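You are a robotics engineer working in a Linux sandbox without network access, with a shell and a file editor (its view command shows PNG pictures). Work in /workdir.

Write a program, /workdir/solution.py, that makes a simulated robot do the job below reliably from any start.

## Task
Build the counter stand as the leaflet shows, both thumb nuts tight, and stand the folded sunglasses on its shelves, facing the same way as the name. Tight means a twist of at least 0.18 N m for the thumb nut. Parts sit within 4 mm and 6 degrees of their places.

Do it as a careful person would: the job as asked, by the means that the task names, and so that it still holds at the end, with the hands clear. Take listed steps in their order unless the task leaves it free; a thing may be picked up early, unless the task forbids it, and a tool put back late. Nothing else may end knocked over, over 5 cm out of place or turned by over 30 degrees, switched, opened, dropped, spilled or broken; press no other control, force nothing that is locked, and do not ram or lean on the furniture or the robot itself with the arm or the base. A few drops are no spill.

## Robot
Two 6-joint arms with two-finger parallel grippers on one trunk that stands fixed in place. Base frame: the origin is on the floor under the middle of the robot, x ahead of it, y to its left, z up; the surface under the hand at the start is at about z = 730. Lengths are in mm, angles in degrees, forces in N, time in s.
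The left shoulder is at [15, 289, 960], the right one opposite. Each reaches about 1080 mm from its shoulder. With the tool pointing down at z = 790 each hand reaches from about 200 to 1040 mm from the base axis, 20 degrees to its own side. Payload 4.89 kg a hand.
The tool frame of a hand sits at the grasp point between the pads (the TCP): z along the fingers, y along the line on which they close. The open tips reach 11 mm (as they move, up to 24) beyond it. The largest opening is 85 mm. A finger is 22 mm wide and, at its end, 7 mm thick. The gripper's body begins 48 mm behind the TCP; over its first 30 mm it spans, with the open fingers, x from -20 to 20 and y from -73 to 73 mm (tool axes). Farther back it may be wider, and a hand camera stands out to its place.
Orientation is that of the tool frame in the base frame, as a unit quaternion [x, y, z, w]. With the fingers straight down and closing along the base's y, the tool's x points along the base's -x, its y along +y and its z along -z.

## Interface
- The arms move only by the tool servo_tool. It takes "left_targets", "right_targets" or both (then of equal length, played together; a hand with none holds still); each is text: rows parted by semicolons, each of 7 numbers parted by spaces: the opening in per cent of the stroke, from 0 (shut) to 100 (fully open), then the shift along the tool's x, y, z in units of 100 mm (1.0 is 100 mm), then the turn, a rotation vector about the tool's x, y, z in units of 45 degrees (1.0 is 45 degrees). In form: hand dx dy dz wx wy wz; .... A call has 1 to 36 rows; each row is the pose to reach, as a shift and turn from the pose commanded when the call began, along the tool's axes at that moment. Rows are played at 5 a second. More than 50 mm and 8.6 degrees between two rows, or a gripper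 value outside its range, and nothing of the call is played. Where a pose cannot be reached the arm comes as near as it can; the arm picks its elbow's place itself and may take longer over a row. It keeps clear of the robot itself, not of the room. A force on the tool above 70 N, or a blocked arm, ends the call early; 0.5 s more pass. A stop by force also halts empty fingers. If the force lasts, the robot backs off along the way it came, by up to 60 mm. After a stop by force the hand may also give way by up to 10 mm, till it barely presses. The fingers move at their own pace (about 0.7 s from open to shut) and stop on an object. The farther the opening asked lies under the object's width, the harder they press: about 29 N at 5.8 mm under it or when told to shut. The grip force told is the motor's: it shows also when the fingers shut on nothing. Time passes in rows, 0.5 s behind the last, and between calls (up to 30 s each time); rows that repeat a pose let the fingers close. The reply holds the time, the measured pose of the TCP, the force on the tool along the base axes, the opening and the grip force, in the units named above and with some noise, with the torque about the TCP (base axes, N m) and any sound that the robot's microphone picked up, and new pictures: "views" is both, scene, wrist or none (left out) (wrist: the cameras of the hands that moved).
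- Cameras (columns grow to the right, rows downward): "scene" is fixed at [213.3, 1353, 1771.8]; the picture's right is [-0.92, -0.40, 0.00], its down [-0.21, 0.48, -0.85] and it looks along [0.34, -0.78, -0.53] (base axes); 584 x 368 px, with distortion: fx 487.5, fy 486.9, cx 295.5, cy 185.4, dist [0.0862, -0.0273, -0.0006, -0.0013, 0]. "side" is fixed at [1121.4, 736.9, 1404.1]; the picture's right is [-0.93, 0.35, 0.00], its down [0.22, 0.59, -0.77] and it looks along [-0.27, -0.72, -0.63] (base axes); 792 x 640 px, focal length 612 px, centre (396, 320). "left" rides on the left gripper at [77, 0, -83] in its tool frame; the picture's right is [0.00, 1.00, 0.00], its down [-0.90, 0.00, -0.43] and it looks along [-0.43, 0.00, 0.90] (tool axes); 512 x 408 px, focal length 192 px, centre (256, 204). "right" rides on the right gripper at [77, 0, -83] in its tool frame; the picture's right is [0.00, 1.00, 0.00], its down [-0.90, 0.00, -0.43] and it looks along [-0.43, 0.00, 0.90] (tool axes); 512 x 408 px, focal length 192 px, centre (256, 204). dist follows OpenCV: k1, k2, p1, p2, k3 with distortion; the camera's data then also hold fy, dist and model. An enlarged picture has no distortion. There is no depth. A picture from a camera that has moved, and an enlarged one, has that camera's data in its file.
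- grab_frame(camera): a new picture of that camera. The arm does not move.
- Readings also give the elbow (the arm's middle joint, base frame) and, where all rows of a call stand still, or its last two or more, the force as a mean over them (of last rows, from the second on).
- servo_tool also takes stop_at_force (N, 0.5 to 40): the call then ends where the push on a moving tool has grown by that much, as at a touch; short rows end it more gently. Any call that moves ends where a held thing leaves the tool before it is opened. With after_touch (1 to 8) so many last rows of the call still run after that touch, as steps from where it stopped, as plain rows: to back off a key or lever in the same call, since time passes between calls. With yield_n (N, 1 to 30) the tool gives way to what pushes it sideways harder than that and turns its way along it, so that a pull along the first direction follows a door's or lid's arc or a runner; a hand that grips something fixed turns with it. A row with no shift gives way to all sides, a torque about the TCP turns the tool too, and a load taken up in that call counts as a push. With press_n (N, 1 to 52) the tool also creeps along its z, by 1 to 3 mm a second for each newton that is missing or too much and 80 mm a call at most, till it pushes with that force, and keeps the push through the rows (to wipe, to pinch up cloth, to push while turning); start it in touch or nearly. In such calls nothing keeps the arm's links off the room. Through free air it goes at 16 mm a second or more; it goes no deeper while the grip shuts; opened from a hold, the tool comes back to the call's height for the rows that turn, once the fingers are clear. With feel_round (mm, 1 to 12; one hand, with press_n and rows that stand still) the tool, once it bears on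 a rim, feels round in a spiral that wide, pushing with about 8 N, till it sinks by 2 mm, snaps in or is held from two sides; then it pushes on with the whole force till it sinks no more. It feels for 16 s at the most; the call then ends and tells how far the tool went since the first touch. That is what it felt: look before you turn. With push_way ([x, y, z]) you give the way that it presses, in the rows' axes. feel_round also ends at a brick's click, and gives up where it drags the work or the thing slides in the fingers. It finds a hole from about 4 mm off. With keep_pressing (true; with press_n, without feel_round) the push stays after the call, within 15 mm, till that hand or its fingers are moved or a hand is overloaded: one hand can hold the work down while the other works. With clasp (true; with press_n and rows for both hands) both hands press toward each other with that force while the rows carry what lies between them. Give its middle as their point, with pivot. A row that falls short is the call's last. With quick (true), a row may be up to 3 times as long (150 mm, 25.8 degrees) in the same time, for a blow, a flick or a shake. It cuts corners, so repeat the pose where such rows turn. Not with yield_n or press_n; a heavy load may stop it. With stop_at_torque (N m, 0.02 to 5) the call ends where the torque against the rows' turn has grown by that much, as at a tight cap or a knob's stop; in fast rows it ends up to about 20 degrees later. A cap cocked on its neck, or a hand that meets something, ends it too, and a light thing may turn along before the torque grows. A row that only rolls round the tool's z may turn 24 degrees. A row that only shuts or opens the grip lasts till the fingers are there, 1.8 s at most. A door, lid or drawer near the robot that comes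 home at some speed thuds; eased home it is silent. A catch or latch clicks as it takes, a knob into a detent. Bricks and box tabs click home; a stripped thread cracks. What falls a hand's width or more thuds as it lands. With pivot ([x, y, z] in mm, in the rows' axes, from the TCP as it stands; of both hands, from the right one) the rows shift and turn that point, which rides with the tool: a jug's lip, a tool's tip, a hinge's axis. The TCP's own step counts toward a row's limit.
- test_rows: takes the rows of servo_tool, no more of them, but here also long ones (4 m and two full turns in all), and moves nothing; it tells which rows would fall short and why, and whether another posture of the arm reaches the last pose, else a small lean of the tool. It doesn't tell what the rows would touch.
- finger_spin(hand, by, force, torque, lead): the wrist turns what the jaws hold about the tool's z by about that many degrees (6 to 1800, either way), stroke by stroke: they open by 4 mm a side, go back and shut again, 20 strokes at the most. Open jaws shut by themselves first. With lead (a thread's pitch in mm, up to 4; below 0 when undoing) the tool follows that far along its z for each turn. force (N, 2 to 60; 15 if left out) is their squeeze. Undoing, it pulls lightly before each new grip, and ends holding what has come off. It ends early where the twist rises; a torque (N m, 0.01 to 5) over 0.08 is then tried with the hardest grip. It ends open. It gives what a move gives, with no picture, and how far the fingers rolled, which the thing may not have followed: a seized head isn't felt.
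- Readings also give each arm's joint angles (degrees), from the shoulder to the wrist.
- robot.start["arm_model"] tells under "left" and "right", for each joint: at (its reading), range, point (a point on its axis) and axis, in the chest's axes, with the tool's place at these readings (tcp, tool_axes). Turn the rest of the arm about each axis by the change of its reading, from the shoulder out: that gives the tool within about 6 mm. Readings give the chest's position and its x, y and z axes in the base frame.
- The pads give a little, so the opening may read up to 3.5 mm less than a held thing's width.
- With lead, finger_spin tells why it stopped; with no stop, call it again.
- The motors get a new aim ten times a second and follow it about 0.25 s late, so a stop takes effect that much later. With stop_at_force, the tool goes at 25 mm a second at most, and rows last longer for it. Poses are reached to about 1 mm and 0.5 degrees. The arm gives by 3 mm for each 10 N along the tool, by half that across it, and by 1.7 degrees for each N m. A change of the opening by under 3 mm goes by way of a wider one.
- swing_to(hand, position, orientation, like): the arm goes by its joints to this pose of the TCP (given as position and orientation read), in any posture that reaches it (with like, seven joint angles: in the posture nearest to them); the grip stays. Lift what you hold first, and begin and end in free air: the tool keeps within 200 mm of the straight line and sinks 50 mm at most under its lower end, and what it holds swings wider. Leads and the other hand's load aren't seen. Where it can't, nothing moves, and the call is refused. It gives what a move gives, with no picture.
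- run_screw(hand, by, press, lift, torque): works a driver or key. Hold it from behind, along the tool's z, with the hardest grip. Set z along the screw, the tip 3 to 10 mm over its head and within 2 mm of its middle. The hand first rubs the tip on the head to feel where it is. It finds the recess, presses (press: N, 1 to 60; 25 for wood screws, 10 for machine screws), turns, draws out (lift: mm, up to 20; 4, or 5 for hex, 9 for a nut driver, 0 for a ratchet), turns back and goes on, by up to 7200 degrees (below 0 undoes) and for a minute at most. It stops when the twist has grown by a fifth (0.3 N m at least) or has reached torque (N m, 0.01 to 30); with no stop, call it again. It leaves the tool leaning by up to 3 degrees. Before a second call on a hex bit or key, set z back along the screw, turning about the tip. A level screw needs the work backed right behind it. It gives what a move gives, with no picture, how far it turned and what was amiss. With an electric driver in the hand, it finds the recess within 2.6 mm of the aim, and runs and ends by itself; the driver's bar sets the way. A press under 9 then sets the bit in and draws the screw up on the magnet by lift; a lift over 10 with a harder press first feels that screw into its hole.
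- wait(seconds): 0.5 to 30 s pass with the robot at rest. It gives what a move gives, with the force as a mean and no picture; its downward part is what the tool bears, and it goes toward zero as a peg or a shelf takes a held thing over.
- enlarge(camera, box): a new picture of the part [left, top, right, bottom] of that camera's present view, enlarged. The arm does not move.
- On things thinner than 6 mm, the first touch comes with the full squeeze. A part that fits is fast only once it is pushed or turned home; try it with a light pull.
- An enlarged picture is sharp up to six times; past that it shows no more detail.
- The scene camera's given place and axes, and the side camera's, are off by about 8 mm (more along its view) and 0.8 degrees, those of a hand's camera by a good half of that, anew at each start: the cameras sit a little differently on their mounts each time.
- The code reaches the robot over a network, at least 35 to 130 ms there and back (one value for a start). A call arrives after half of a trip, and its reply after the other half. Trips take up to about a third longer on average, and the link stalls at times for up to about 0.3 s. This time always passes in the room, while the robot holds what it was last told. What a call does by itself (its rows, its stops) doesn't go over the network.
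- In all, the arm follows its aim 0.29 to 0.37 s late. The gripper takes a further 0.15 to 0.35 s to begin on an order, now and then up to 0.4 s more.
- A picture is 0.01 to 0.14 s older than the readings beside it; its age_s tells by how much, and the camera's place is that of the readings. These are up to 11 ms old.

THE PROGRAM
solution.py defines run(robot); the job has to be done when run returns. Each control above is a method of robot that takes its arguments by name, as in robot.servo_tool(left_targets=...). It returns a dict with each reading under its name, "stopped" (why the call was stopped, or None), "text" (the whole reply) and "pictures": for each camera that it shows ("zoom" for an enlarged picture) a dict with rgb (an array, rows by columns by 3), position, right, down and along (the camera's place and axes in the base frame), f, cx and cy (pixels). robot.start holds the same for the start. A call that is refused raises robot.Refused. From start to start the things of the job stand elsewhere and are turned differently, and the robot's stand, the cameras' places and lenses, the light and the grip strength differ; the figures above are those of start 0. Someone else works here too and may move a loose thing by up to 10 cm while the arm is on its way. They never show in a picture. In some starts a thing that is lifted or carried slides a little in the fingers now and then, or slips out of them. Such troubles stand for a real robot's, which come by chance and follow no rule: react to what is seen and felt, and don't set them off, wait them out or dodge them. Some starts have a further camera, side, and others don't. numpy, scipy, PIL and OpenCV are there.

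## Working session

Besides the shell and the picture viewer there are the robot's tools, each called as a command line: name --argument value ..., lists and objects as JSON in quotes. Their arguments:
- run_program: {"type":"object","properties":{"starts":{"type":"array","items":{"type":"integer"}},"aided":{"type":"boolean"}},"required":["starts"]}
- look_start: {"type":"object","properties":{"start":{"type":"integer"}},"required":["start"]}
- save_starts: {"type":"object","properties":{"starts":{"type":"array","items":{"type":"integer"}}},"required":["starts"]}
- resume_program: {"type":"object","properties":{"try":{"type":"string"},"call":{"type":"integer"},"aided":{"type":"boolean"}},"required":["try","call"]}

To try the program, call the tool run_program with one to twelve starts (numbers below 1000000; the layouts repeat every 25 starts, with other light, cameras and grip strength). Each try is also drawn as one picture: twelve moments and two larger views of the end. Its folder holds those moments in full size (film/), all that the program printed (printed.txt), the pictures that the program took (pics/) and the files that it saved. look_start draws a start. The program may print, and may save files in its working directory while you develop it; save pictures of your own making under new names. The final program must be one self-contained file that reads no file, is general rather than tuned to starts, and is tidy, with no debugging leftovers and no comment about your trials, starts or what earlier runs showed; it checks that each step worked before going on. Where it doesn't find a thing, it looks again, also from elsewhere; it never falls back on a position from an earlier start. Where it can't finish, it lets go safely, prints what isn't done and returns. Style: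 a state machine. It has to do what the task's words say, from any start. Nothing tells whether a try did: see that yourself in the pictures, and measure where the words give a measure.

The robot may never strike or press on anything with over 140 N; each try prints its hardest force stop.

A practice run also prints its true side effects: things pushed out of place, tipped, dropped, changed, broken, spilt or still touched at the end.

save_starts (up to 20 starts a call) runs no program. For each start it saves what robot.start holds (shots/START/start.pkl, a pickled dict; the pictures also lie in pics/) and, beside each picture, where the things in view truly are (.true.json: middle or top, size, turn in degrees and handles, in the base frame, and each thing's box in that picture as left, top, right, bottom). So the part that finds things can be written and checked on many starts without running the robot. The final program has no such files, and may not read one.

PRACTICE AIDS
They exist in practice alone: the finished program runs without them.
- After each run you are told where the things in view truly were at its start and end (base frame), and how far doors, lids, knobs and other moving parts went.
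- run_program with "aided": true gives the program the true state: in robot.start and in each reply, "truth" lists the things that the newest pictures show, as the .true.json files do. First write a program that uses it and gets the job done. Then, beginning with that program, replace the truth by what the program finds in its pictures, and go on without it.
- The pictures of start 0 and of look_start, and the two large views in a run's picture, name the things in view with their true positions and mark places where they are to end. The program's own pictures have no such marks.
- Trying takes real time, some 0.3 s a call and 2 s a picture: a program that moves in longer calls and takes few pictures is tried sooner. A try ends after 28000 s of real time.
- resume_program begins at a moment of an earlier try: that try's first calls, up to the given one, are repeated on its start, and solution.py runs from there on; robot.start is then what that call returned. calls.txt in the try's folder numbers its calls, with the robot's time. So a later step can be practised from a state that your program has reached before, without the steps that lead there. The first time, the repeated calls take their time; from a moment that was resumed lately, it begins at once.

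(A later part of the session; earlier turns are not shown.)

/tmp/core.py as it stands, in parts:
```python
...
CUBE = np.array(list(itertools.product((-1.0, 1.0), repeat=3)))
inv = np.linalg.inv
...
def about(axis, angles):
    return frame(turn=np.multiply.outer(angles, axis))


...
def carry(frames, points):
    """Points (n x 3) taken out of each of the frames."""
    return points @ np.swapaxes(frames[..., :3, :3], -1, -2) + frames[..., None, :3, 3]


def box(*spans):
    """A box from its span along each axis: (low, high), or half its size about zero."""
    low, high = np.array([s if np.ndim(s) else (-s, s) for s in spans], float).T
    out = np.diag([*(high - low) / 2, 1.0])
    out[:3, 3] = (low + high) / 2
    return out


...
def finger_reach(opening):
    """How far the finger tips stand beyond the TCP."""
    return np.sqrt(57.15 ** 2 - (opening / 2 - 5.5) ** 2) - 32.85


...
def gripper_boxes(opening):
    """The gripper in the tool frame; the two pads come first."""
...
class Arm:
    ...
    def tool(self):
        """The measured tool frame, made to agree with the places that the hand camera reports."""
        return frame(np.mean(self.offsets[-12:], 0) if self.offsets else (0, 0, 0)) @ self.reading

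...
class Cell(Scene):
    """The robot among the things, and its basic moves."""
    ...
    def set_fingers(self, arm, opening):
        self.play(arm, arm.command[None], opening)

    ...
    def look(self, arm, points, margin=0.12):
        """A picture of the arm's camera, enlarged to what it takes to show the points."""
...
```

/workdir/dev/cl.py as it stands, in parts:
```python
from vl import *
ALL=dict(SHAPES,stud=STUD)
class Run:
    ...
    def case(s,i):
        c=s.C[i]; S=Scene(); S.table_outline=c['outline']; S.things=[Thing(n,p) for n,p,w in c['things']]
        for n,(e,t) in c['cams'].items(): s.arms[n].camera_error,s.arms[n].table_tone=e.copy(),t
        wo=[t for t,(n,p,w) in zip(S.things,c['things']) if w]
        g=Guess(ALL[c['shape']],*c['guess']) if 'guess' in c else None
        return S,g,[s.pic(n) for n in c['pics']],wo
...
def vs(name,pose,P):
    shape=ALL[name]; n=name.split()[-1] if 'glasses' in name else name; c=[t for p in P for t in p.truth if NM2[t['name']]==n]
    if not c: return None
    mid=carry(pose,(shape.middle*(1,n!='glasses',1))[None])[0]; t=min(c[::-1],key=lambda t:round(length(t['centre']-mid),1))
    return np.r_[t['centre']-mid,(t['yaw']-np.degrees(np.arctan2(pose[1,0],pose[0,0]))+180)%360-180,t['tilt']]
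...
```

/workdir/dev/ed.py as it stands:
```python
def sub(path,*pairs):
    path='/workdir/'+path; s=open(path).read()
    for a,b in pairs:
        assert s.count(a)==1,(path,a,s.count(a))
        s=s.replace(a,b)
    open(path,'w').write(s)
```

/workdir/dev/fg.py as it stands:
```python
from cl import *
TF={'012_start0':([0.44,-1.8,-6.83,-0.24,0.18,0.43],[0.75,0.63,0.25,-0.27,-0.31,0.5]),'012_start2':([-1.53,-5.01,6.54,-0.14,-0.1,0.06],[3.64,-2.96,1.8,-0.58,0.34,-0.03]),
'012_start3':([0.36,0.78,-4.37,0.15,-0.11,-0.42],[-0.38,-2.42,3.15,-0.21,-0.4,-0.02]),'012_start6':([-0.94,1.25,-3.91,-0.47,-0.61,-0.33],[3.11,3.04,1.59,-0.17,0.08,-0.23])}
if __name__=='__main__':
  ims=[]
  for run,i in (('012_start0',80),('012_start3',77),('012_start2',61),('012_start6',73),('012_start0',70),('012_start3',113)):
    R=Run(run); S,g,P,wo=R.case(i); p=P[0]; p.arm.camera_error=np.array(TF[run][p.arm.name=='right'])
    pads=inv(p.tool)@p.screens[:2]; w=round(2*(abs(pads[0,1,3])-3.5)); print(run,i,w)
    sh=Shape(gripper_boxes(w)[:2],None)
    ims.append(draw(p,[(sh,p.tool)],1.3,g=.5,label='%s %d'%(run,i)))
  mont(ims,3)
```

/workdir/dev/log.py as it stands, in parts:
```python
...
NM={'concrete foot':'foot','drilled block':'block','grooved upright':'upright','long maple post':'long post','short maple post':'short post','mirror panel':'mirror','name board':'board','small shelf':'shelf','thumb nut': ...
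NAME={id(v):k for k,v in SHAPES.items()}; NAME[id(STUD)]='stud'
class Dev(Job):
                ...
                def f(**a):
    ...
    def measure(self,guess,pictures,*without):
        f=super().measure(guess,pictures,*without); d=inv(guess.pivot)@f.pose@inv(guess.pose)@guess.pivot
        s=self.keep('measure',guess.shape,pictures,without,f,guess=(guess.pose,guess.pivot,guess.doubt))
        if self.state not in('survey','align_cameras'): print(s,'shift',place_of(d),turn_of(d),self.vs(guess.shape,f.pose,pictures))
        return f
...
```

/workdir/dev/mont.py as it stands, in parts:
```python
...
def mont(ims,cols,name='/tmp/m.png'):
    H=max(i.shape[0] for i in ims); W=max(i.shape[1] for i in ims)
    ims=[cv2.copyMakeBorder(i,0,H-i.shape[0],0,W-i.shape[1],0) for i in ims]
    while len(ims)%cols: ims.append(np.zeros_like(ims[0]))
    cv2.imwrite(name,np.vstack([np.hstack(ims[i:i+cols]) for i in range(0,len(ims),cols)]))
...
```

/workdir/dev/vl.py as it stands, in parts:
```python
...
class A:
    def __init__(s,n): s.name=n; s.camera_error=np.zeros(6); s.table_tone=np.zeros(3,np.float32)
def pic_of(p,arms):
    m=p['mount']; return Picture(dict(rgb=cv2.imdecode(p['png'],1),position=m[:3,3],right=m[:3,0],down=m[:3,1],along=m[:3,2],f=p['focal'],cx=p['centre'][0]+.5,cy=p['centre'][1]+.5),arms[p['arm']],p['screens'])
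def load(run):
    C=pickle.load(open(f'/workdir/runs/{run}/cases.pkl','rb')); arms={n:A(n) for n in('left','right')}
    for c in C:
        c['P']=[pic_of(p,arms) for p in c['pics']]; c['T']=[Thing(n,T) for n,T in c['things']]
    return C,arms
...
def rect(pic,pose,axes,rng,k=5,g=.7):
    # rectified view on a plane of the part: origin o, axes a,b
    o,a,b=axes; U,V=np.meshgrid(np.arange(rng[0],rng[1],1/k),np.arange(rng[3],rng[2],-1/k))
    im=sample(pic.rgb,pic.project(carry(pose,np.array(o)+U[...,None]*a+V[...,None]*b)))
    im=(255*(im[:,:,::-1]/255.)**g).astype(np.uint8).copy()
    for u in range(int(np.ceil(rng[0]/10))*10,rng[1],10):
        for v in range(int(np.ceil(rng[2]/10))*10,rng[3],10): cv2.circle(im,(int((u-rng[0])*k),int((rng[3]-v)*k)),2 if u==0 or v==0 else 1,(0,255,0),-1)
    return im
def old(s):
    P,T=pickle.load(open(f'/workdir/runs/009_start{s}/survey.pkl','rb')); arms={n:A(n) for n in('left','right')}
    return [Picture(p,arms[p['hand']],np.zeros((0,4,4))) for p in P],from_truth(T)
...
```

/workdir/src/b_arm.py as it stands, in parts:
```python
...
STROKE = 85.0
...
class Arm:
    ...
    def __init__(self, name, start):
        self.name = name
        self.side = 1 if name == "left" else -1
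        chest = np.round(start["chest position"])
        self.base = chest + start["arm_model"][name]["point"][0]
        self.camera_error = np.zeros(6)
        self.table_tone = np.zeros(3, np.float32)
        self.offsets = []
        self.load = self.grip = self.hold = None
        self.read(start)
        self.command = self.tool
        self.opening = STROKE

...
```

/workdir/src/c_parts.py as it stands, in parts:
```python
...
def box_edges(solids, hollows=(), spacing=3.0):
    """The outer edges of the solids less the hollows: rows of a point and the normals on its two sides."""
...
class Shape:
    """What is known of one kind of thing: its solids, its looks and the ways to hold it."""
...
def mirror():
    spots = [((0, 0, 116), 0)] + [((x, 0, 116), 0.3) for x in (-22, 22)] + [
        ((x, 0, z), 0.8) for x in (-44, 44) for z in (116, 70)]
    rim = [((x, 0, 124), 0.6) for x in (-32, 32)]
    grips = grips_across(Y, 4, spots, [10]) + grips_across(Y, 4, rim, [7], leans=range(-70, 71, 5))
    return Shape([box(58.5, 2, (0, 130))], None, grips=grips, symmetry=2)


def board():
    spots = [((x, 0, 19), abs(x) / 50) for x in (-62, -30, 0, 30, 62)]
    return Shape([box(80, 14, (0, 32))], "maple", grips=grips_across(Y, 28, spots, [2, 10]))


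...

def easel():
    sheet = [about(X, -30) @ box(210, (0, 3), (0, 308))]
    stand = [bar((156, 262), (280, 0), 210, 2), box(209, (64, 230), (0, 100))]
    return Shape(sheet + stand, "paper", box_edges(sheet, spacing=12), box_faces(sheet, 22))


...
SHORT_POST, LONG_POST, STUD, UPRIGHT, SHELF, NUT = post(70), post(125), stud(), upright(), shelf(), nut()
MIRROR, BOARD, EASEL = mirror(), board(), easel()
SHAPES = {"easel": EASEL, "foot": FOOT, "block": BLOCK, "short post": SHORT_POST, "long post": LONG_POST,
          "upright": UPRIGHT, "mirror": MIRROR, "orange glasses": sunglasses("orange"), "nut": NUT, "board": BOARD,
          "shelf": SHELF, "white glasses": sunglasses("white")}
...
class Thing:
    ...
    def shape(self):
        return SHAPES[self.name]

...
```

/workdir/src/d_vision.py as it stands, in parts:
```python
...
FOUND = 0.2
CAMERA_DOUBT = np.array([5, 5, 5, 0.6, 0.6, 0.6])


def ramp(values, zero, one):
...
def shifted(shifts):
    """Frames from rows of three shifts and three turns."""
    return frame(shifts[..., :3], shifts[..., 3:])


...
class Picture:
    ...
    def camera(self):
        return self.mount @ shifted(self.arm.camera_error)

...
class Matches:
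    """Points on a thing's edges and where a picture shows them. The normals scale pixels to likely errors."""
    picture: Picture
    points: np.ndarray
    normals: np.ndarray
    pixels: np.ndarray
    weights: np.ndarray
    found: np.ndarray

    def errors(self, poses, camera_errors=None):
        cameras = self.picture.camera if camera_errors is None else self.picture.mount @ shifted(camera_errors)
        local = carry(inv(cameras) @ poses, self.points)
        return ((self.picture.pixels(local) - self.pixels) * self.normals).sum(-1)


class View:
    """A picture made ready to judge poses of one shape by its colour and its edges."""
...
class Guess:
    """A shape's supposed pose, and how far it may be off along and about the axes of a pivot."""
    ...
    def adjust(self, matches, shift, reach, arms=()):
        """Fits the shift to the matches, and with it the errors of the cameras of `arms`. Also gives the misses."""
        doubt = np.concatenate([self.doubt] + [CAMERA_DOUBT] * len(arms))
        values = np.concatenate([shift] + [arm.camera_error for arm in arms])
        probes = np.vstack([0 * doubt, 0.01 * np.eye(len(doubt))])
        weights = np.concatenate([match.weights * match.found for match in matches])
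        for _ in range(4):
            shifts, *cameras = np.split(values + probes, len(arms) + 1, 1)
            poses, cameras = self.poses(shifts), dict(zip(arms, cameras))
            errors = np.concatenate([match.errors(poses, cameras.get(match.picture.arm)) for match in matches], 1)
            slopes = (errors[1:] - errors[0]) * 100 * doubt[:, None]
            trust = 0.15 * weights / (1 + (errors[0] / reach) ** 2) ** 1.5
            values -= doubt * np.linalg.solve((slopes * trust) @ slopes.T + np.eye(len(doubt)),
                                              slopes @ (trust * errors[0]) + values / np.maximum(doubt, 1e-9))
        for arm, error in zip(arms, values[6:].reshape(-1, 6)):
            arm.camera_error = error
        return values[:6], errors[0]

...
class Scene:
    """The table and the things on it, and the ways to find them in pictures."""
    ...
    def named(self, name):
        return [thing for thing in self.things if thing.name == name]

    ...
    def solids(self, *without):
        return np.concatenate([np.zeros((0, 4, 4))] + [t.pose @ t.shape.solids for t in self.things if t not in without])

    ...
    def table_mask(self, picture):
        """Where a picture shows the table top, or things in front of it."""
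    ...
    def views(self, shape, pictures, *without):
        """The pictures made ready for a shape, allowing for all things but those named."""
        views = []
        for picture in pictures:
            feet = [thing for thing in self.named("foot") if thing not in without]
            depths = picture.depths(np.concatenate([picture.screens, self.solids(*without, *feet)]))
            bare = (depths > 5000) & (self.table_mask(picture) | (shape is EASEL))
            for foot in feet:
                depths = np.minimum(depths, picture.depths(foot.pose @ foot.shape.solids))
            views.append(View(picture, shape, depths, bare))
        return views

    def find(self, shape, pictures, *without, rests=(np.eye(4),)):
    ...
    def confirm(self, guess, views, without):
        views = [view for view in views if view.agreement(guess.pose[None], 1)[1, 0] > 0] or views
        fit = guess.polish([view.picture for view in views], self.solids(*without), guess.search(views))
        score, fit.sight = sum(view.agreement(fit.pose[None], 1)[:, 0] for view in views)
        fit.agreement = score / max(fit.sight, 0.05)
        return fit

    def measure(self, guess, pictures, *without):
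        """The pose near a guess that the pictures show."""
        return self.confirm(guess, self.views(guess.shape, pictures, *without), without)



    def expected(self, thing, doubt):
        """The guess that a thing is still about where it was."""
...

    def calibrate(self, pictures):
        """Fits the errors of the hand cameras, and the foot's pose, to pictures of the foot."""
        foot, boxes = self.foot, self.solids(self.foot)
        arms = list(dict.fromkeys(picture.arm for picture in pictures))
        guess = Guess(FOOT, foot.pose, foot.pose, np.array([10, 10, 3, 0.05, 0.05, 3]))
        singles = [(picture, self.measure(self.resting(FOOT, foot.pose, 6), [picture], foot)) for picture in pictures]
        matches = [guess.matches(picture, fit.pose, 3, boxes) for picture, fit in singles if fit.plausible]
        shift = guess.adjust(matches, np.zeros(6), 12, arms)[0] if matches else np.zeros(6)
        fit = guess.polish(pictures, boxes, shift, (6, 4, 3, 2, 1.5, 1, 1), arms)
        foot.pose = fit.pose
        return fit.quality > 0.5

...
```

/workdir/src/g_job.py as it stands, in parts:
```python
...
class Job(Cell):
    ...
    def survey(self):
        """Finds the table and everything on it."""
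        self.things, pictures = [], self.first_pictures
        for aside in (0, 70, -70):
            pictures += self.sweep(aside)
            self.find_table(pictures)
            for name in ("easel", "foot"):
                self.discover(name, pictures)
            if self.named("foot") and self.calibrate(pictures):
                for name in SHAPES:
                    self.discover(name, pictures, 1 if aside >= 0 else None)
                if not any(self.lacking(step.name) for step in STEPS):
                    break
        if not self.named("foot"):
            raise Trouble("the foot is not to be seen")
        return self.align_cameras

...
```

View /tmp/m.png

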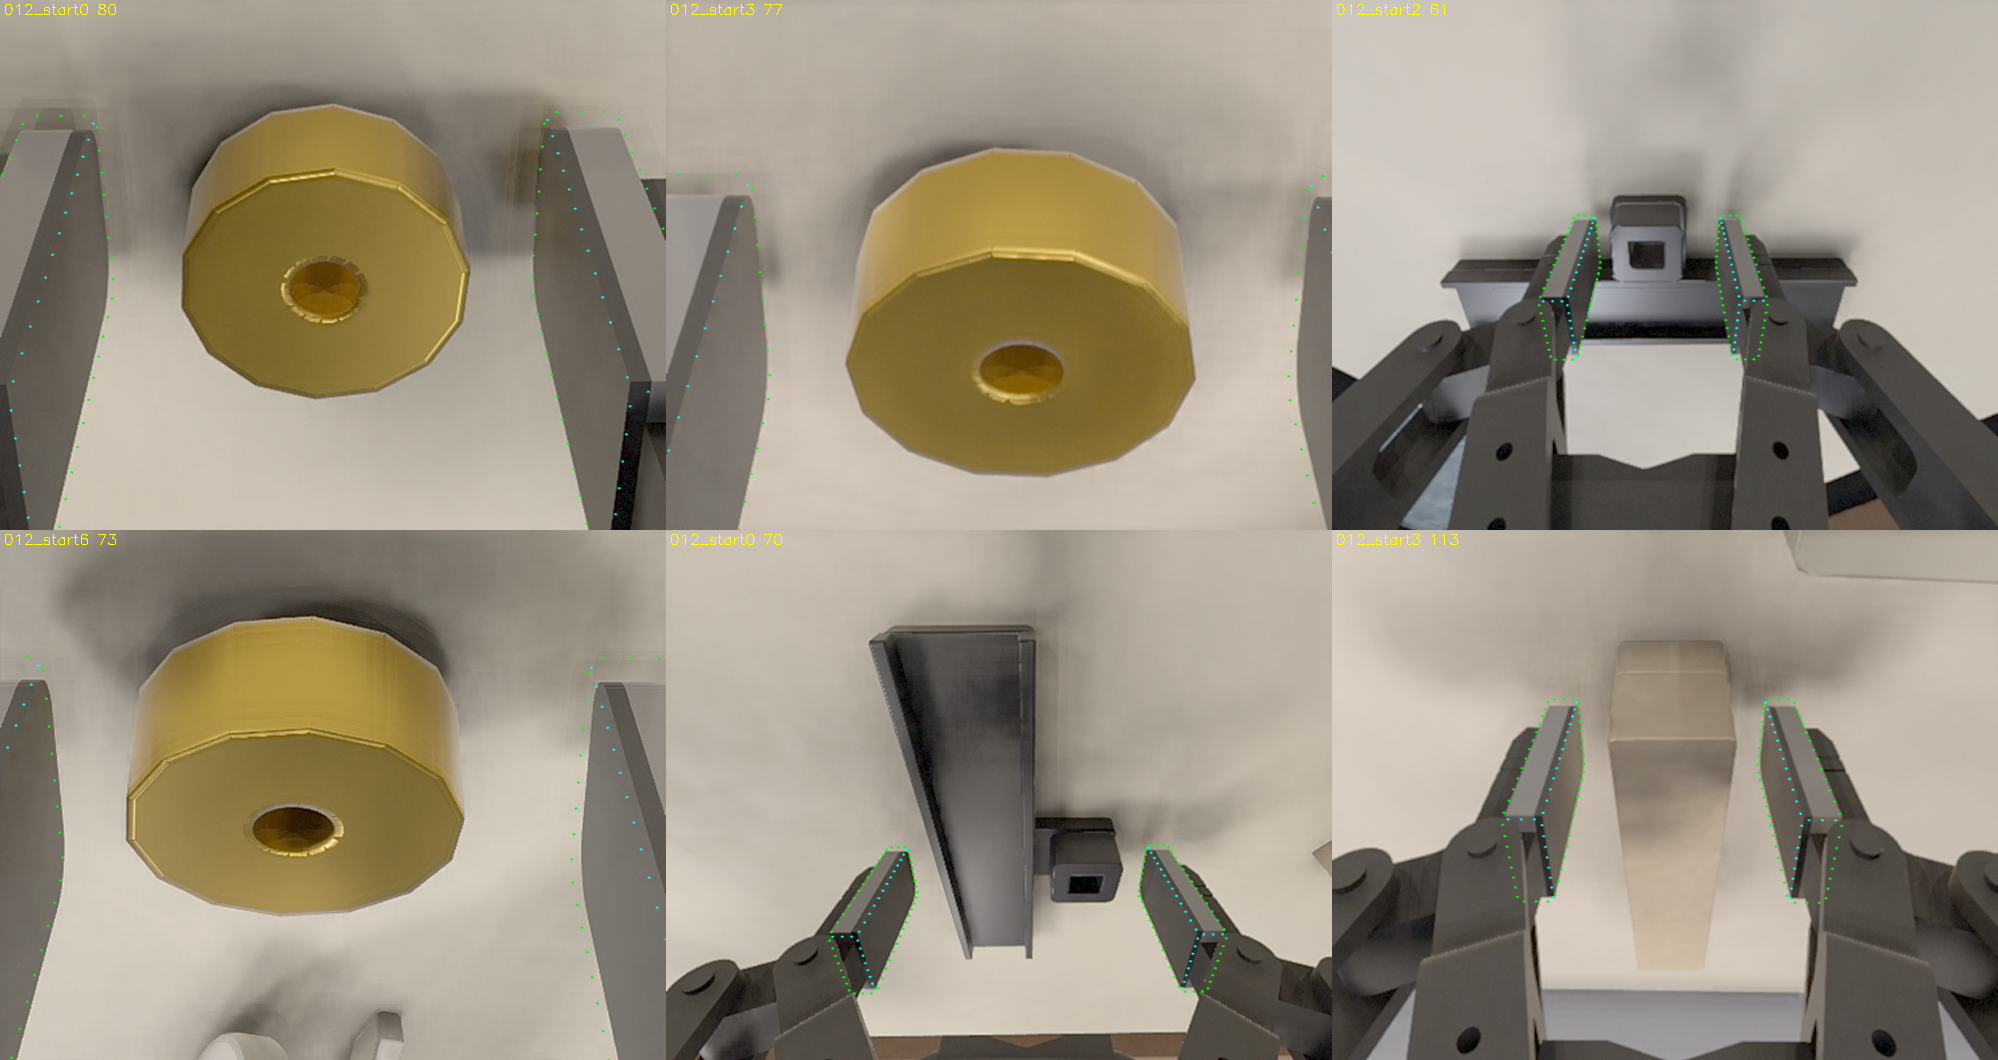

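```bash
cd /workdir; cat > dev/pads.py <<'E'

import pickle
def run(robot):
    c=Cell(robot); out=[]
    for arm in c.arms:
        for w in (85,40):
            c.set_fingers(arm,w)
            p=c.look(arm,carry(arm.tool@gripper_boxes(w)[:2],CUBE).reshape(-1,3))
            out.append(dict(png=cv2.imencode('.png',p.rgb)[1],arm=arm.name,screens=p.screens,mount=p.mount,focal=p.focal,centre=p.centre,w=arm.width,reading=arm.reading))
    pickle.dump(out,open('pads.pkl','wb'))
E
./build.sh dev/pads.py; cat build.sh
```

```text
#!/bin/bash
# usage: build.sh [extra files appended] -> /workdir/solution.py
cd /workdir; cat src/[a-z]_*.py "$@" > solution.py
```

run_program --starts '[0,2,3,6]'

```text
start 0: the program ran to its end; ended at 10 s after 12 calls; force stops 0; side effects: none; picture: runs/013_start0/film.png
truly, at the start (base frame, mm): concrete foot middle [832.0, -104.0, 748.0], turned 71.0 degrees; short maple post middle [733.0, 236.0, 787.0], turned -86.0 degrees; small shelf middle [760.0, -460.0, 740.0], turned 105.0 degrees; sample sunglasses middle [639.0, -13.0, 752.0], turned -98.0 degrees; long maple post middle [740.0, 146.0, 814.0], turned -86.0 degrees; small shelf middle [949.0, -441.0, 740.0], turned -92.0 degrees; sample sunglasses middle [677.0, -167.0, 751.0], turned -90.0 degrees; grooved upright middle [808.0, 241.0, 825.0], turned -86.0 degrees; grooved upright middle [815.0, 152.0, 825.0], turned 94.0 degrees; mirror panel middle [890.0, 202.0, 801.0], turned -86.0 degrees; name board middle [1116.0, -389.0, 746.0], turned -117.0 degrees; thumb nut middle [637.0, -238.0, 738.0], turned -61.0 degrees; thumb nut middle [654.0, -422.0, 738.0], turned -154.0 degrees; orange sample sunglasses left temple middle [648.0, -11.0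, 757.0], turned to 88.0 degrees (shut 88.0, open 0.0); orange sample sunglasses right temple middle [652.0, -19.0, 757.0], turned to 87.6 degrees (shut 88.0, open 0.0); drilled block middle [808.0, 196.0, 743.0], turned -86.0 degrees
truly, at the end (base frame, mm): concrete foot middle [832.0, -104.0, 748.0], turned 71.0 degrees; short maple post middle [733.0, 236.0, 787.0], turned -86.0 degrees; small shelf middle [760.0, -460.0, 740.0], turned 105.0 degrees; sample sunglasses middle [639.0, -13.0, 752.0], turned -98.0 degrees; long maple post middle [740.0, 146.0, 814.0], turned -86.0 degrees; small shelf middle [949.0, -441.0, 740.0], turned -92.0 degrees; sample sunglasses middle [677.0, -167.0, 751.0], turned -90.0 degrees; grooved upright middle [808.0, 241.0, 825.0], turned -86.0 degrees; grooved upright middle [815.0, 152.0, 825.0], turned 94.0 degrees; mirror panel middle [890.0, 202.0, 801.0], turned -86.0 degrees; name board middle [1116.0, -389.0, 746.0], turned -117.0 degrees; thumb nut middle [637.0, -238.0, 738.0], turned -61.0 degrees; thumb nut middle [654.0, -422.0, 738.0], turned -154.0 degrees; orange sample sunglasses left temple middle [648.0, -11.0, 757.0], turned to 88.0 degrees (shut 88.0, open 0.0); orange sample sunglasses right temple middle [652.0, -19.0, 757.0], turned to 87.6 degrees (shut 88.0, open 0.0); drilled block middle [808.0, 196.0, 743.0], turned -86.0 degrees
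truly, parts that move: orange sample sunglasses left temple turns from 88 (shut) to 0 (open) degrees: 88 at the start, 88 to 88 on the way, 88 at the end; orange sample sunglasses right temple turns from 88 (shut) to 0 (open) degrees: 87.6 at the start, 87.6 to 87.6 on the way, 87.6 at the end

start 2: the program ran to its end; ended at 10 s after 12 calls; force stops 0; side effects: none; picture: runs/013_start2/film.png
truly, at the start (base frame, mm): concrete foot middle [830.0, -75.0, 748.0], turned 107.0 degrees; short maple post middle [677.0, 256.0, 787.0], turned -66.0 degrees; small shelf middle [757.0, -516.0, 740.0], turned -43.0 degrees; sample sunglasses middle [631.0, -69.0, 752.0], turned -88.0 degrees; long maple post middle [713.0, 173.0, 814.0], turned -66.0 degrees; small shelf middle [897.0, -380.0, 740.0], turned -89.0 degrees; sample sunglasses middle [669.0, -244.0, 751.0], turned -84.0 degrees; grooved upright middle [746.0, 286.0, 825.0], turned -66.0 degrees; grooved upright middle [782.0, 203.0, 825.0], turned 114.0 degrees; mirror panel middle [836.0, 276.0, 801.0], turned -66.0 degrees; name board middle [1067.0, -334.0, 746.0], turned -157.0 degrees; thumb nut middle [816.0, -345.0, 738.0], turned 69.0 degrees; thumb nut middle [729.0, -334.0, 738.0], turned 173.0 degrees; white sample sunglasses right temple middle [684.0, -247.0, 756.0], turned to 87.6 degrees (shut 88.0, open 0.0); white sample sunglasses left temple middle [678.0, -239.0, 756.0], turned to 88.0 degrees (shut 88.0, open 0.0); drilled block middle [761.0, 243.0, 743.0], turned -66.0 degrees
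truly, at the end (base frame, mm): concrete foot middle [830.0, -75.0, 748.0], turned 107.0 degrees; short maple post middle [677.0, 256.0, 787.0], turned -66.0 degrees; small shelf middle [757.0, -516.0, 740.0], turned -43.0 degrees; sample sunglasses middle [631.0, -69.0, 752.0], turned -88.0 degrees; long maple post middle [713.0, 173.0, 814.0], turned -66.0 degrees; small shelf middle [897.0, -380.0, 740.0], turned -89.0 degrees; sample sunglasses middle [669.0, -244.0, 751.0], turned -84.0 degrees; grooved upright middle [746.0, 286.0, 825.0], turned -66.0 degrees; grooved upright middle [782.0, 203.0, 825.0], turned 114.0 degrees; mirror panel middle [836.0, 276.0, 801.0], turned -66.0 degrees; name board middle [1067.0, -334.0, 746.0], turned -157.0 degrees; thumb nut middle [816.0, -345.0, 738.0], turned 69.0 degrees; thumb nut middle [729.0, -334.0, 738.0], turned 173.0 degrees; white sample sunglasses right temple middle [684.0, -247.0, 756.0], turned to 87.6 degrees (shut 88.0, open 0.0); white sample sunglasses left temple middle [678.0, -239.0, 756.0], turned to 88.0 degrees (shut 88.0, open 0.0); drilled block middle [761.0, 243.0, 743.0], turned -66.0 degrees
truly, parts that move: white sample sunglasses right temple turns from 88 (shut) to 0 (open) degrees: 87.6 at the start, 87.6 to 87.6 on the way, 87.6 at the end; white sample sunglasses left temple turns from 88 (shut) to 0 (open) degrees: 88 at the start, 88 to 88 on the way, 88 at the end

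start 3: the program ran to its end; ended at 10 s after 12 calls; force stops 0; side effects: none; picture: runs/013_start3/film.png
truly, at the start (base frame, mm): concrete foot middle [852.0, -107.0, 748.0], turned -90.0 degrees; short maple post middle [779.0, 290.0, 787.0], turned -95.0 degrees; small shelf middle [761.0, -425.0, 740.0], turned -175.0 degrees; sample sunglasses middle [703.0, -25.0, 752.0], turned -104.0 degrees; long maple post middle [770.0, 200.0, 814.0], turned -95.0 degrees; small shelf middle [1024.0, -129.0, 740.0], turned 39.0 degrees; sample sunglasses middle [665.0, -204.0, 751.0], turned -121.0 degrees; grooved upright middle [853.0, 283.0, 825.0], turned -95.0 degrees; grooved upright middle [845.0, 193.0, 825.0], turned 85.0 degrees; mirror panel middle [927.0, 231.0, 801.0], turned -95.0 degrees; name board middle [1049.0, -285.0, 746.0], turned 4.0 degrees; thumb nut middle [745.0, -242.0, 738.0], turned 127.0 degrees; thumb nut middle [841.0, -333.0, 738.0], turned -108.0 degrees; orange sample sunglasses left temple middle [713.0, -24.0, 757.0], turned to 88.0 degrees (shut 88.0, open 0.0); orange sample sunglasses right temple middle [716.0, -33.0, 757.0], turned to 87.6 degrees (shut 88.0, open 0.0); white sample sunglasses right temple middle [675.0, -214.0, 756.0], turned to 87.6 degrees (shut 88.0, open 0.0)
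truly, at the end (base frame, mm): concrete foot middle [852.0, -107.0, 748.0], turned -90.0 degrees; short maple post middle [779.0, 290.0, 787.0], turned -95.0 degrees; small shelf middle [761.0, -425.0, 740.0], turned -175.0 degrees; sample sunglasses middle [703.0, -25.0, 752.0], turned -104.0 degrees; long maple post middle [770.0, 200.0, 814.0], turned -95.0 degrees; small shelf middle [1024.0, -129.0, 740.0], turned 39.0 degrees; sample sunglasses middle [665.0, -204.0, 751.0], turned -121.0 degrees; grooved upright middle [853.0, 283.0, 825.0], turned -95.0 degrees; grooved upright middle [845.0, 193.0, 825.0], turned 85.0 degrees; mirror panel middle [927.0, 231.0, 801.0], turned -95.0 degrees; name board middle [1049.0, -285.0, 746.0], turned 4.0 degrees; thumb nut middle [745.0, -242.0, 738.0], turned 127.0 degrees; thumb nut middle [841.0, -333.0, 738.0], turned -108.0 degrees; orange sample sunglasses left temple middle [713.0, -24.0, 757.0], turned to 88.0 degrees (shut 88.0, open 0.0); orange sample sunglasses right temple middle [716.0, -33.0, 757.0], turned to 87.6 degrees (shut 88.0, open 0.0); white sample sunglasses right temple middle [675.0, -214.0, 756.0], turned to 87.6 degrees (shut 88.0, open 0.0)
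truly, parts that move: orange sample sunglasses left temple turns from 88 (shut) to 0 (open) degrees: 88 at the start, 88 to 88 on the way, 88 at the end; orange sample sunglasses right temple turns from 88 (shut) to 0 (open) degrees: 87.6 at the start, 87.6 to 87.6 on the way, 87.6 at the end; white sample sunglasses right temple turns from 88 (shut) to 0 (open) degrees: 87.6 at the start, 87.6 to 87.6 on the way, 87.6 at the end

start 6: the program ran to its end; ended at 10 s after 12 calls; force stops 0; side effects: none; picture: runs/013_start6/film.png
truly, at the start (base frame, mm): concrete foot middle [882.0, -125.0, 748.0], turned -100.0 degrees; short maple post middle [677.0, 276.0, 787.0], turned -93.0 degrees; small shelf middle [774.0, -444.0, 740.0], turned -76.0 degrees; sample sunglasses middle [724.0, 43.0, 752.0], turned -61.0 degrees; long maple post middle [673.0, 186.0, 814.0], turned -93.0 degrees; small shelf middle [897.0, -429.0, 740.0], turned -94.0 degrees; sample sunglasses middle [731.0, -262.0, 751.0], turned -97.0 degrees; grooved upright middle [752.0, 273.0, 825.0], turned -93.0 degrees; grooved upright middle [748.0, 183.0, 825.0], turned 87.0 degrees; mirror panel middle [828.0, 224.0, 801.0], turned -93.0 degrees; name board middle [1038.0, -437.0, 746.0], turned -9.0 degrees; thumb nut middle [733.0, -147.0, 738.0], turned -175.0 degrees; thumb nut middle [642.0, -173.0, 738.0], turned 157.0 degrees; orange sample sunglasses left temple middle [730.0, 50.0, 757.0], turned to 88.0 degrees (shut 88.0, open 0.0); orange sample sunglasses right temple middle [738.0, 46.0, 757.0], turned to 87.6 degrees (shut 88.0, open 0.0); drilled block middle [747.0, 228.0, 743.0], turned -93.0 degrees
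truly, at the end (base frame, mm): concrete foot middle [882.0, -125.0, 748.0], turned -100.0 degrees; short maple post middle [677.0, 276.0, 787.0], turned -93.0 degrees; small shelf middle [774.0, -444.0, 740.0], turned -76.0 degrees; sample sunglasses middle [724.0, 43.0, 752.0], turned -61.0 degrees; long maple post middle [673.0, 186.0, 814.0], turned -93.0 degrees; small shelf middle [897.0, -429.0, 740.0], turned -94.0 degrees; sample sunglasses middle [731.0, -262.0, 751.0], turned -97.0 degrees; grooved upright middle [752.0, 273.0, 825.0], turned -93.0 degrees; grooved upright middle [748.0, 183.0, 825.0], turned 87.0 degrees; mirror panel middle [828.0, 224.0, 801.0], turned -93.0 degrees; name board middle [1038.0, -437.0, 746.0], turned -9.0 degrees; thumb nut middle [733.0, -147.0, 738.0], turned -175.0 degrees; thumb nut middle [642.0, -173.0, 738.0], turned 157.0 degrees; orange sample sunglasses left temple middle [730.0, 50.0, 757.0], turned to 88.0 degrees (shut 88.0, open 0.0); orange sample sunglasses right temple middle [738.0, 46.0, 757.0], turned to 87.6 degrees (shut 88.0, open 0.0); drilled block middle [747.0, 228.0, 743.0], turned -93.0 degrees
truly, parts that move: orange sample sunglasses left temple turns from 88 (shut) to 0 (open) degrees: 88 at the start, 88 to 88 on the way, 88 at the end; orange sample sunglasses right temple turns from 88 (shut) to 0 (open) degrees: 87.6 at the start, 87.6 to 87.6 on the way, 87.6 at the end
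```

```bash
cd /workdir/dev; cat > fg2.py <<'E'
from fg import *
ims=[]
for s in (0,2,3,6):
    D=pickle.load(open(f'/workdir/runs/013_start{s}/pads.pkl','rb')); arms={n:A(n) for n in('left','right')}
    for n,a in arms.items(): a.camera_error=np.array(TF[f'012_start{s}'][n=='right'])
    for d in D:
        p=pic_of(d,arms); w=d['w']; tip=finger_reach(w); print(s,d['arm'],w,p.focal,(inv(p.tool)@d['reading'])[:3,3])
        if w>80:
            for sg in(1,-1): ims.append(rect(p,p.tool,((11,sg*w/2,tip),sg*Y,Z),(-10,14,-44,6),k=9,g=.5))
mont(ims,8)
E
python fg2.py
```

```text
import 2.1
0 left 85.1 327.4 [ 0.11 -0.27  0.41]
0 left 40.2 682.1 [ 0.11 -0.27  0.41]
0 right 85.2 327.4 [-0.21  0.69 -0.11]
0 right 40.6 682.1 [-0.21  0.69 -0.11]
2 left 85.2 327.5 [ 0.49 -0.23  0.39]
2 left 40.4 682.1 [ 0.49 -0.13  0.39]
2 right 85.0 327.4 [-0.38 -0.44 -0.28]
2 right 40.5 682.1 [-0.38 -0.44 -0.28]
3 left 85.3 327.5 [ 0.23 -0.46  0.62]
3 left 40.4 682.1 [ 0.24 -0.46  0.63]
3 right 85.2 327.4 [-0.21  0.54 -0.21]
3 right 39.7 682.1 [-0.21  0.54 -0.21]
6 left 85.1 327.4 [ 0.   -0.31  0.4 ]
6 left 40.4 682.1 [ 0.01 -0.41  0.41]
6 right 85.1 327.4 [-1.04  0.63 -0.33]
6 right 40.0 682.1 [-1.04  0.63 -0.33]
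```

View /tmp/m.png

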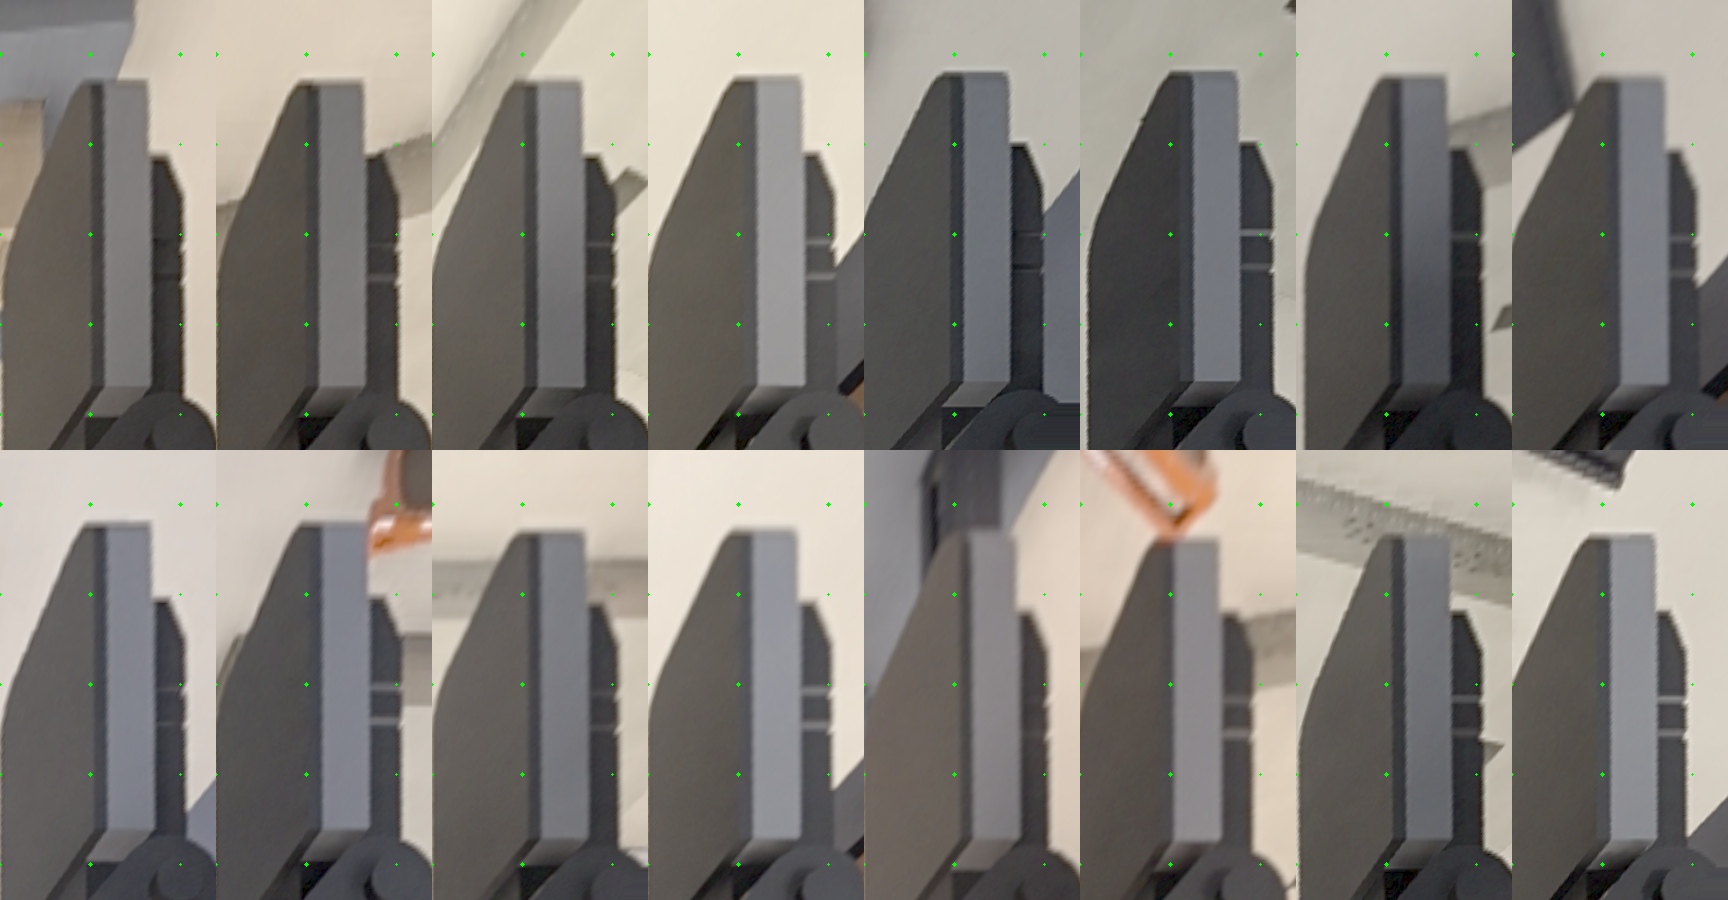

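```bash
cd /workdir/dev; cp -r ../src /tmp/src_backup2; python - <<'E'
from ed import sub
sub('src/c_parts.py',
('''def easel():''','''def pads():
    """The light plates of the open fingers, in the tool frame, with the edges that face the camera."""
    tip = finger_reach(STROKE)
    plates = list(about(Z, [0, 180]) @ box(11, STROKE / 2 + np.array([1.7, 6.8]), (tip - 36.9, tip - 2.8)))
    edges = box_edges(plates, spacing=1.0)
    return Shape(plates, None, edges[edges[:, 0, 0] > 10.9])


def easel():'''),
('MIRROR, BOARD, EASEL = mirror(), board(), easel()','MIRROR, BOARD, EASEL, PADS = mirror(), board(), easel(), pads()'))
sub('src/b_arm.py',
('''        self.table_tone = np.zeros(3, np.float32)
''','''        self.table_tone = np.zeros(3, np.float32)
        self.landmarks = []
'''))
sub('src/d_vision.py',
('''CAMERA_DOUBT = np.array([5, 5, 5, 0.6, 0.6, 0.6])
''','''CAMERA_DOUBT = np.array([5, 5, 5, 0.6, 0.6, 0.6])
CONTRASTS = {"brass": ("black", "slate"), "orange": ("black", "slate"), "maple": ("black", "slate"), "black": ("maple",)}
'''),
('''    """Points on a thing's edges and where a picture shows them. The normals scale pixels to likely errors."""
''','''    """Points on a thing's edges and where a picture shows them. The normals scale pixels to likely errors.

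    `anchor` is the thing's pose, where that is known.
    """
'''),
('''    found: np.ndarray

    def errors(self, poses, camera_errors=None):
''','''    found: np.ndarray
    anchor: np.ndarray = None

    def errors(self, poses, camera_errors=None):
        poses = poses if self.anchor is None else self.anchor
'''),
('''        values = np.concatenate([shift] + [arm.camera_error for arm in arms])
''','''        values = np.concatenate([shift] + [arm.camera_error for arm in arms])
        count = sum(len(match.points) for match in matches)
        matches = matches + [match for arm in arms for match in arm.landmarks]
'''),
('return values[:6], errors[0]','return values[:6], errors[0, :count]'),
('''        views = []
        for picture in pictures:
            feet = [thing for thing in self.named("foot") if thing not in without]
            depths = picture.depths(np.concatenate([picture.screens, self.solids(*without, *feet)]))
            bare = (depths > 5000) & (self.table_mask(picture) | (shape is EASEL))
            for foot in feet:
                depths = np.minimum(depths, picture.depths(foot.pose @ foot.shape.solids))
            views.append(View(picture, shape, depths, bare))
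        return views
''','''        unlike = CONTRASTS.get(shape.colour, ()) + ("pit",)
        plain = [thing for thing in self.things if thing.shape.colour in unlike]
        rest = [thing for thing in self.things if thing not in plain]
        aloft = shape in (EASEL, PADS) or any(picture.arm.load in without for picture in pictures)
        views = []
        for picture in pictures:
            robot = picture.depths(picture.screens)
            clutter, backdrop = (picture.depths(self.solids(*without, *others)) for others in (plain, rest))
            bare = (clutter > 5000) & ((robot > 5000) | ("black" in unlike))
            if not aloft:
                bare &= self.table_mask(picture) | (backdrop < 5000)
            views.append(View(picture, shape, np.minimum.reduce([robot, clutter, backdrop]), bare))
        return views
'''),
('''        return self.confirm(guess, self.views(guess.shape, pictures, *without), without)



''','''        return self.confirm(guess, self.views(guess.shape, pictures, *without), without)

'''),
('''    def calibrate(self, pictures):
''','''    def find_pads(self, picture):
        """Finds a hand's own pads in its picture, as landmarks for the fit of its camera's error."""
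        picture.screens = picture.screens[:0]
        guess = Guess(PADS, picture.tool, picture.tool, CAMERA_DOUBT)
        fit = self.measure(guess, [picture])
        if fit.quality > 0.7:
            match = guess.matches(picture, fit.pose, 1, picture.screens)
            picture.arm.landmarks = [replace(match, weights=8 * match.weights, anchor=picture.tool)]

    def calibrate(self, pictures):
'''))
sub('src/g_job.py',('''        self.things, pictures = [], self.first_pictures
''','''        self.things, pictures = [], self.first_pictures
        for arm in self.arms:
            self.find_pads(self.look(arm, carry(arm.tool, PADS.corners)))
'''))
sub('dev/vl.py',('s.camera_error=np.zeros(6);','s.camera_error=np.zeros(6); s.load=None; s.landmarks=[];'))
sub('dev/log.py',("NAME[id(STUD)]='stud'","NAME[id(STUD)]='stud'; NAME[id(PADS)]='pads'"))
sub('dev/cl.py',("ALL=dict(SHAPES,stud=STUD)","ALL=dict(SHAPES,stud=STUD,pads=PADS)"),
("        g=Guess(ALL","        held=c['state'] in('mount','hand_over','put_down','put_back') and 'guess' in c and c['guess'][2][4]>=5\n        for a in s.arms.values(): a.load=wo[0] if held else None\n        g=Guess(ALL"))
E
cat > fg3.py <<'E'
from fg import *
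out={}
for s in (0,2,3,6):
    D=pickle.load(open(f'/workdir/runs/013_start{s}/pads.pkl','rb')); run=f'012_start{s}'; R=Run(run)
    for a in R.arms.values(): a.camera_error=np.zeros(6)
    S=Scene()
    for d in D:
        if d['w']>80:
            p=pic_of(d,R.arms); p.screens=p.screens[:0]; f=S.measure(Guess(PADS,p.tool,p.tool,CAMERA_DOUBT),[p]); print('  pads q%.2f a%.2f'%(f.quality,f.agreement)); S.find_pads(p)
    i=[i for i,c in enumerate(R.C) if c['kind']=='calibrate'][-1]; S,g,P,wo=R.case(i); old={n:a.camera_error.copy() for n,a in R.arms.items()}
    print(s,S.calibrate(P),vs('foot',S.foot.pose,P))
    for n,a in R.arms.items():
        t=np.array(TF[run][n=='right']); at=lambda e:np.array([carry(shifted(e)@inv(shifted(t)),np.array([[0,20,z]]))[0]-(0,20,z) for z in(120,260)]).ravel()
        print('  ',n,a.camera_error,'true',t,'diff at 120/260',at(a.camera_error),'was',at(old[n]))
    out[run]={n:a.camera_error for n,a in R.arms.items()}
pickle.dump(out,open('/tmp/newcams.pkl','wb'))
E
python fg3.py
```

```text
import 1.8
  pads q1.00 a0.49
  pads q1.00 a0.49
0 True [-0.08  0.43  0.05 -0.19  0.  ]
   left [ 0.4  -1.89 -7.   -0.24  0.18  0.44] true [ 0.44 -1.8  -6.83 -0.24  0.18  0.43] diff at 120/260 [-0.04 -0.09 -0.17 -0.04 -0.1  -0.17] was [ 0.14 -0.13  0.57  0.09 -0.22  0.57]
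   right [ 0.93  0.96  0.86 -0.2  -0.34  0.43] true [ 0.75  0.63  0.25 -0.27 -0.31  0.5 ] diff at 120/260 [0.14 0.18 0.64 0.07 0.01 0.64] was [ 0.12 -0.25  0.51  0.15 -0.07  0.51]
  pads q0.99 a0.49
  pads q0.99 a0.48
2 True [ 0.04  0.25 -0.56  0.36  0.  ]
   left [-0.62 -4.44  6.3  -0.07 -0.19  0.04] true [-1.53 -5.01  6.54 -0.14 -0.1   0.06] diff at 120/260 [ 0.73  0.44 -0.21  0.5   0.28 -0.21] was [ 0.54  0.29 -0.08  0.36  0.3  -0.08]
   right [ 4.02 -2.39  2.   -0.45  0.28  0.11] true [ 3.64 -2.96  1.8  -0.58  0.34 -0.03] diff at 120/260 [ 0.2   0.29  0.24  0.06 -0.03  0.24] was [ 1.42 -0.55 -0.74  0.83 -0.19 -0.75]
  pads q1.00 a0.48
  pads q1.00 a0.47
3 True [-0.16 -0.33 -0.75 -0.35  0.  ]
   left [ 0.13  1.4  -4.44  0.21 -0.04 -0.47] true [ 0.36  0.78 -4.37  0.15 -0.11 -0.42] diff at 120/260 [-0.06  0.5  -0.05  0.11  0.36 -0.05] was [-0.13  0.23  0.15  0.09  0.25  0.15]
   right [-0.91 -2.33  3.95 -0.25 -0.21 -0.  ] true [-0.38 -2.42  3.15 -0.21 -0.4  -0.02] diff at 120/260 [-0.15  0.17  0.79  0.32  0.25  0.79] was [-0.86 -1.83 -0.27 -0.33 -0.89 -0.28]
  pads q0.99 a0.46
  pads q0.99 a0.49
6 True [ 0.41 -1.25 -0.74 -0.31  0.  ]
   left [-2.08  0.87 -4.32 -0.47 -0.42 -0.31] true [-0.94  1.25 -3.91 -0.47 -0.61 -0.33] diff at 120/260 [-0.74 -0.39 -0.41 -0.28 -0.4  -0.41] was [-0.62 -0.73 -0.12 -0.25 -0.58 -0.12]
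   right [ 2.14  2.75  1.75 -0.2   0.36 -0.13] true [ 3.11  3.04  1.59 -0.17  0.08 -0.23] diff at 120/260 [-0.41 -0.23  0.16  0.28 -0.14  0.16] was [ 1.08 -0.81 -0.26  1.07 -0.38 -0.26]
```

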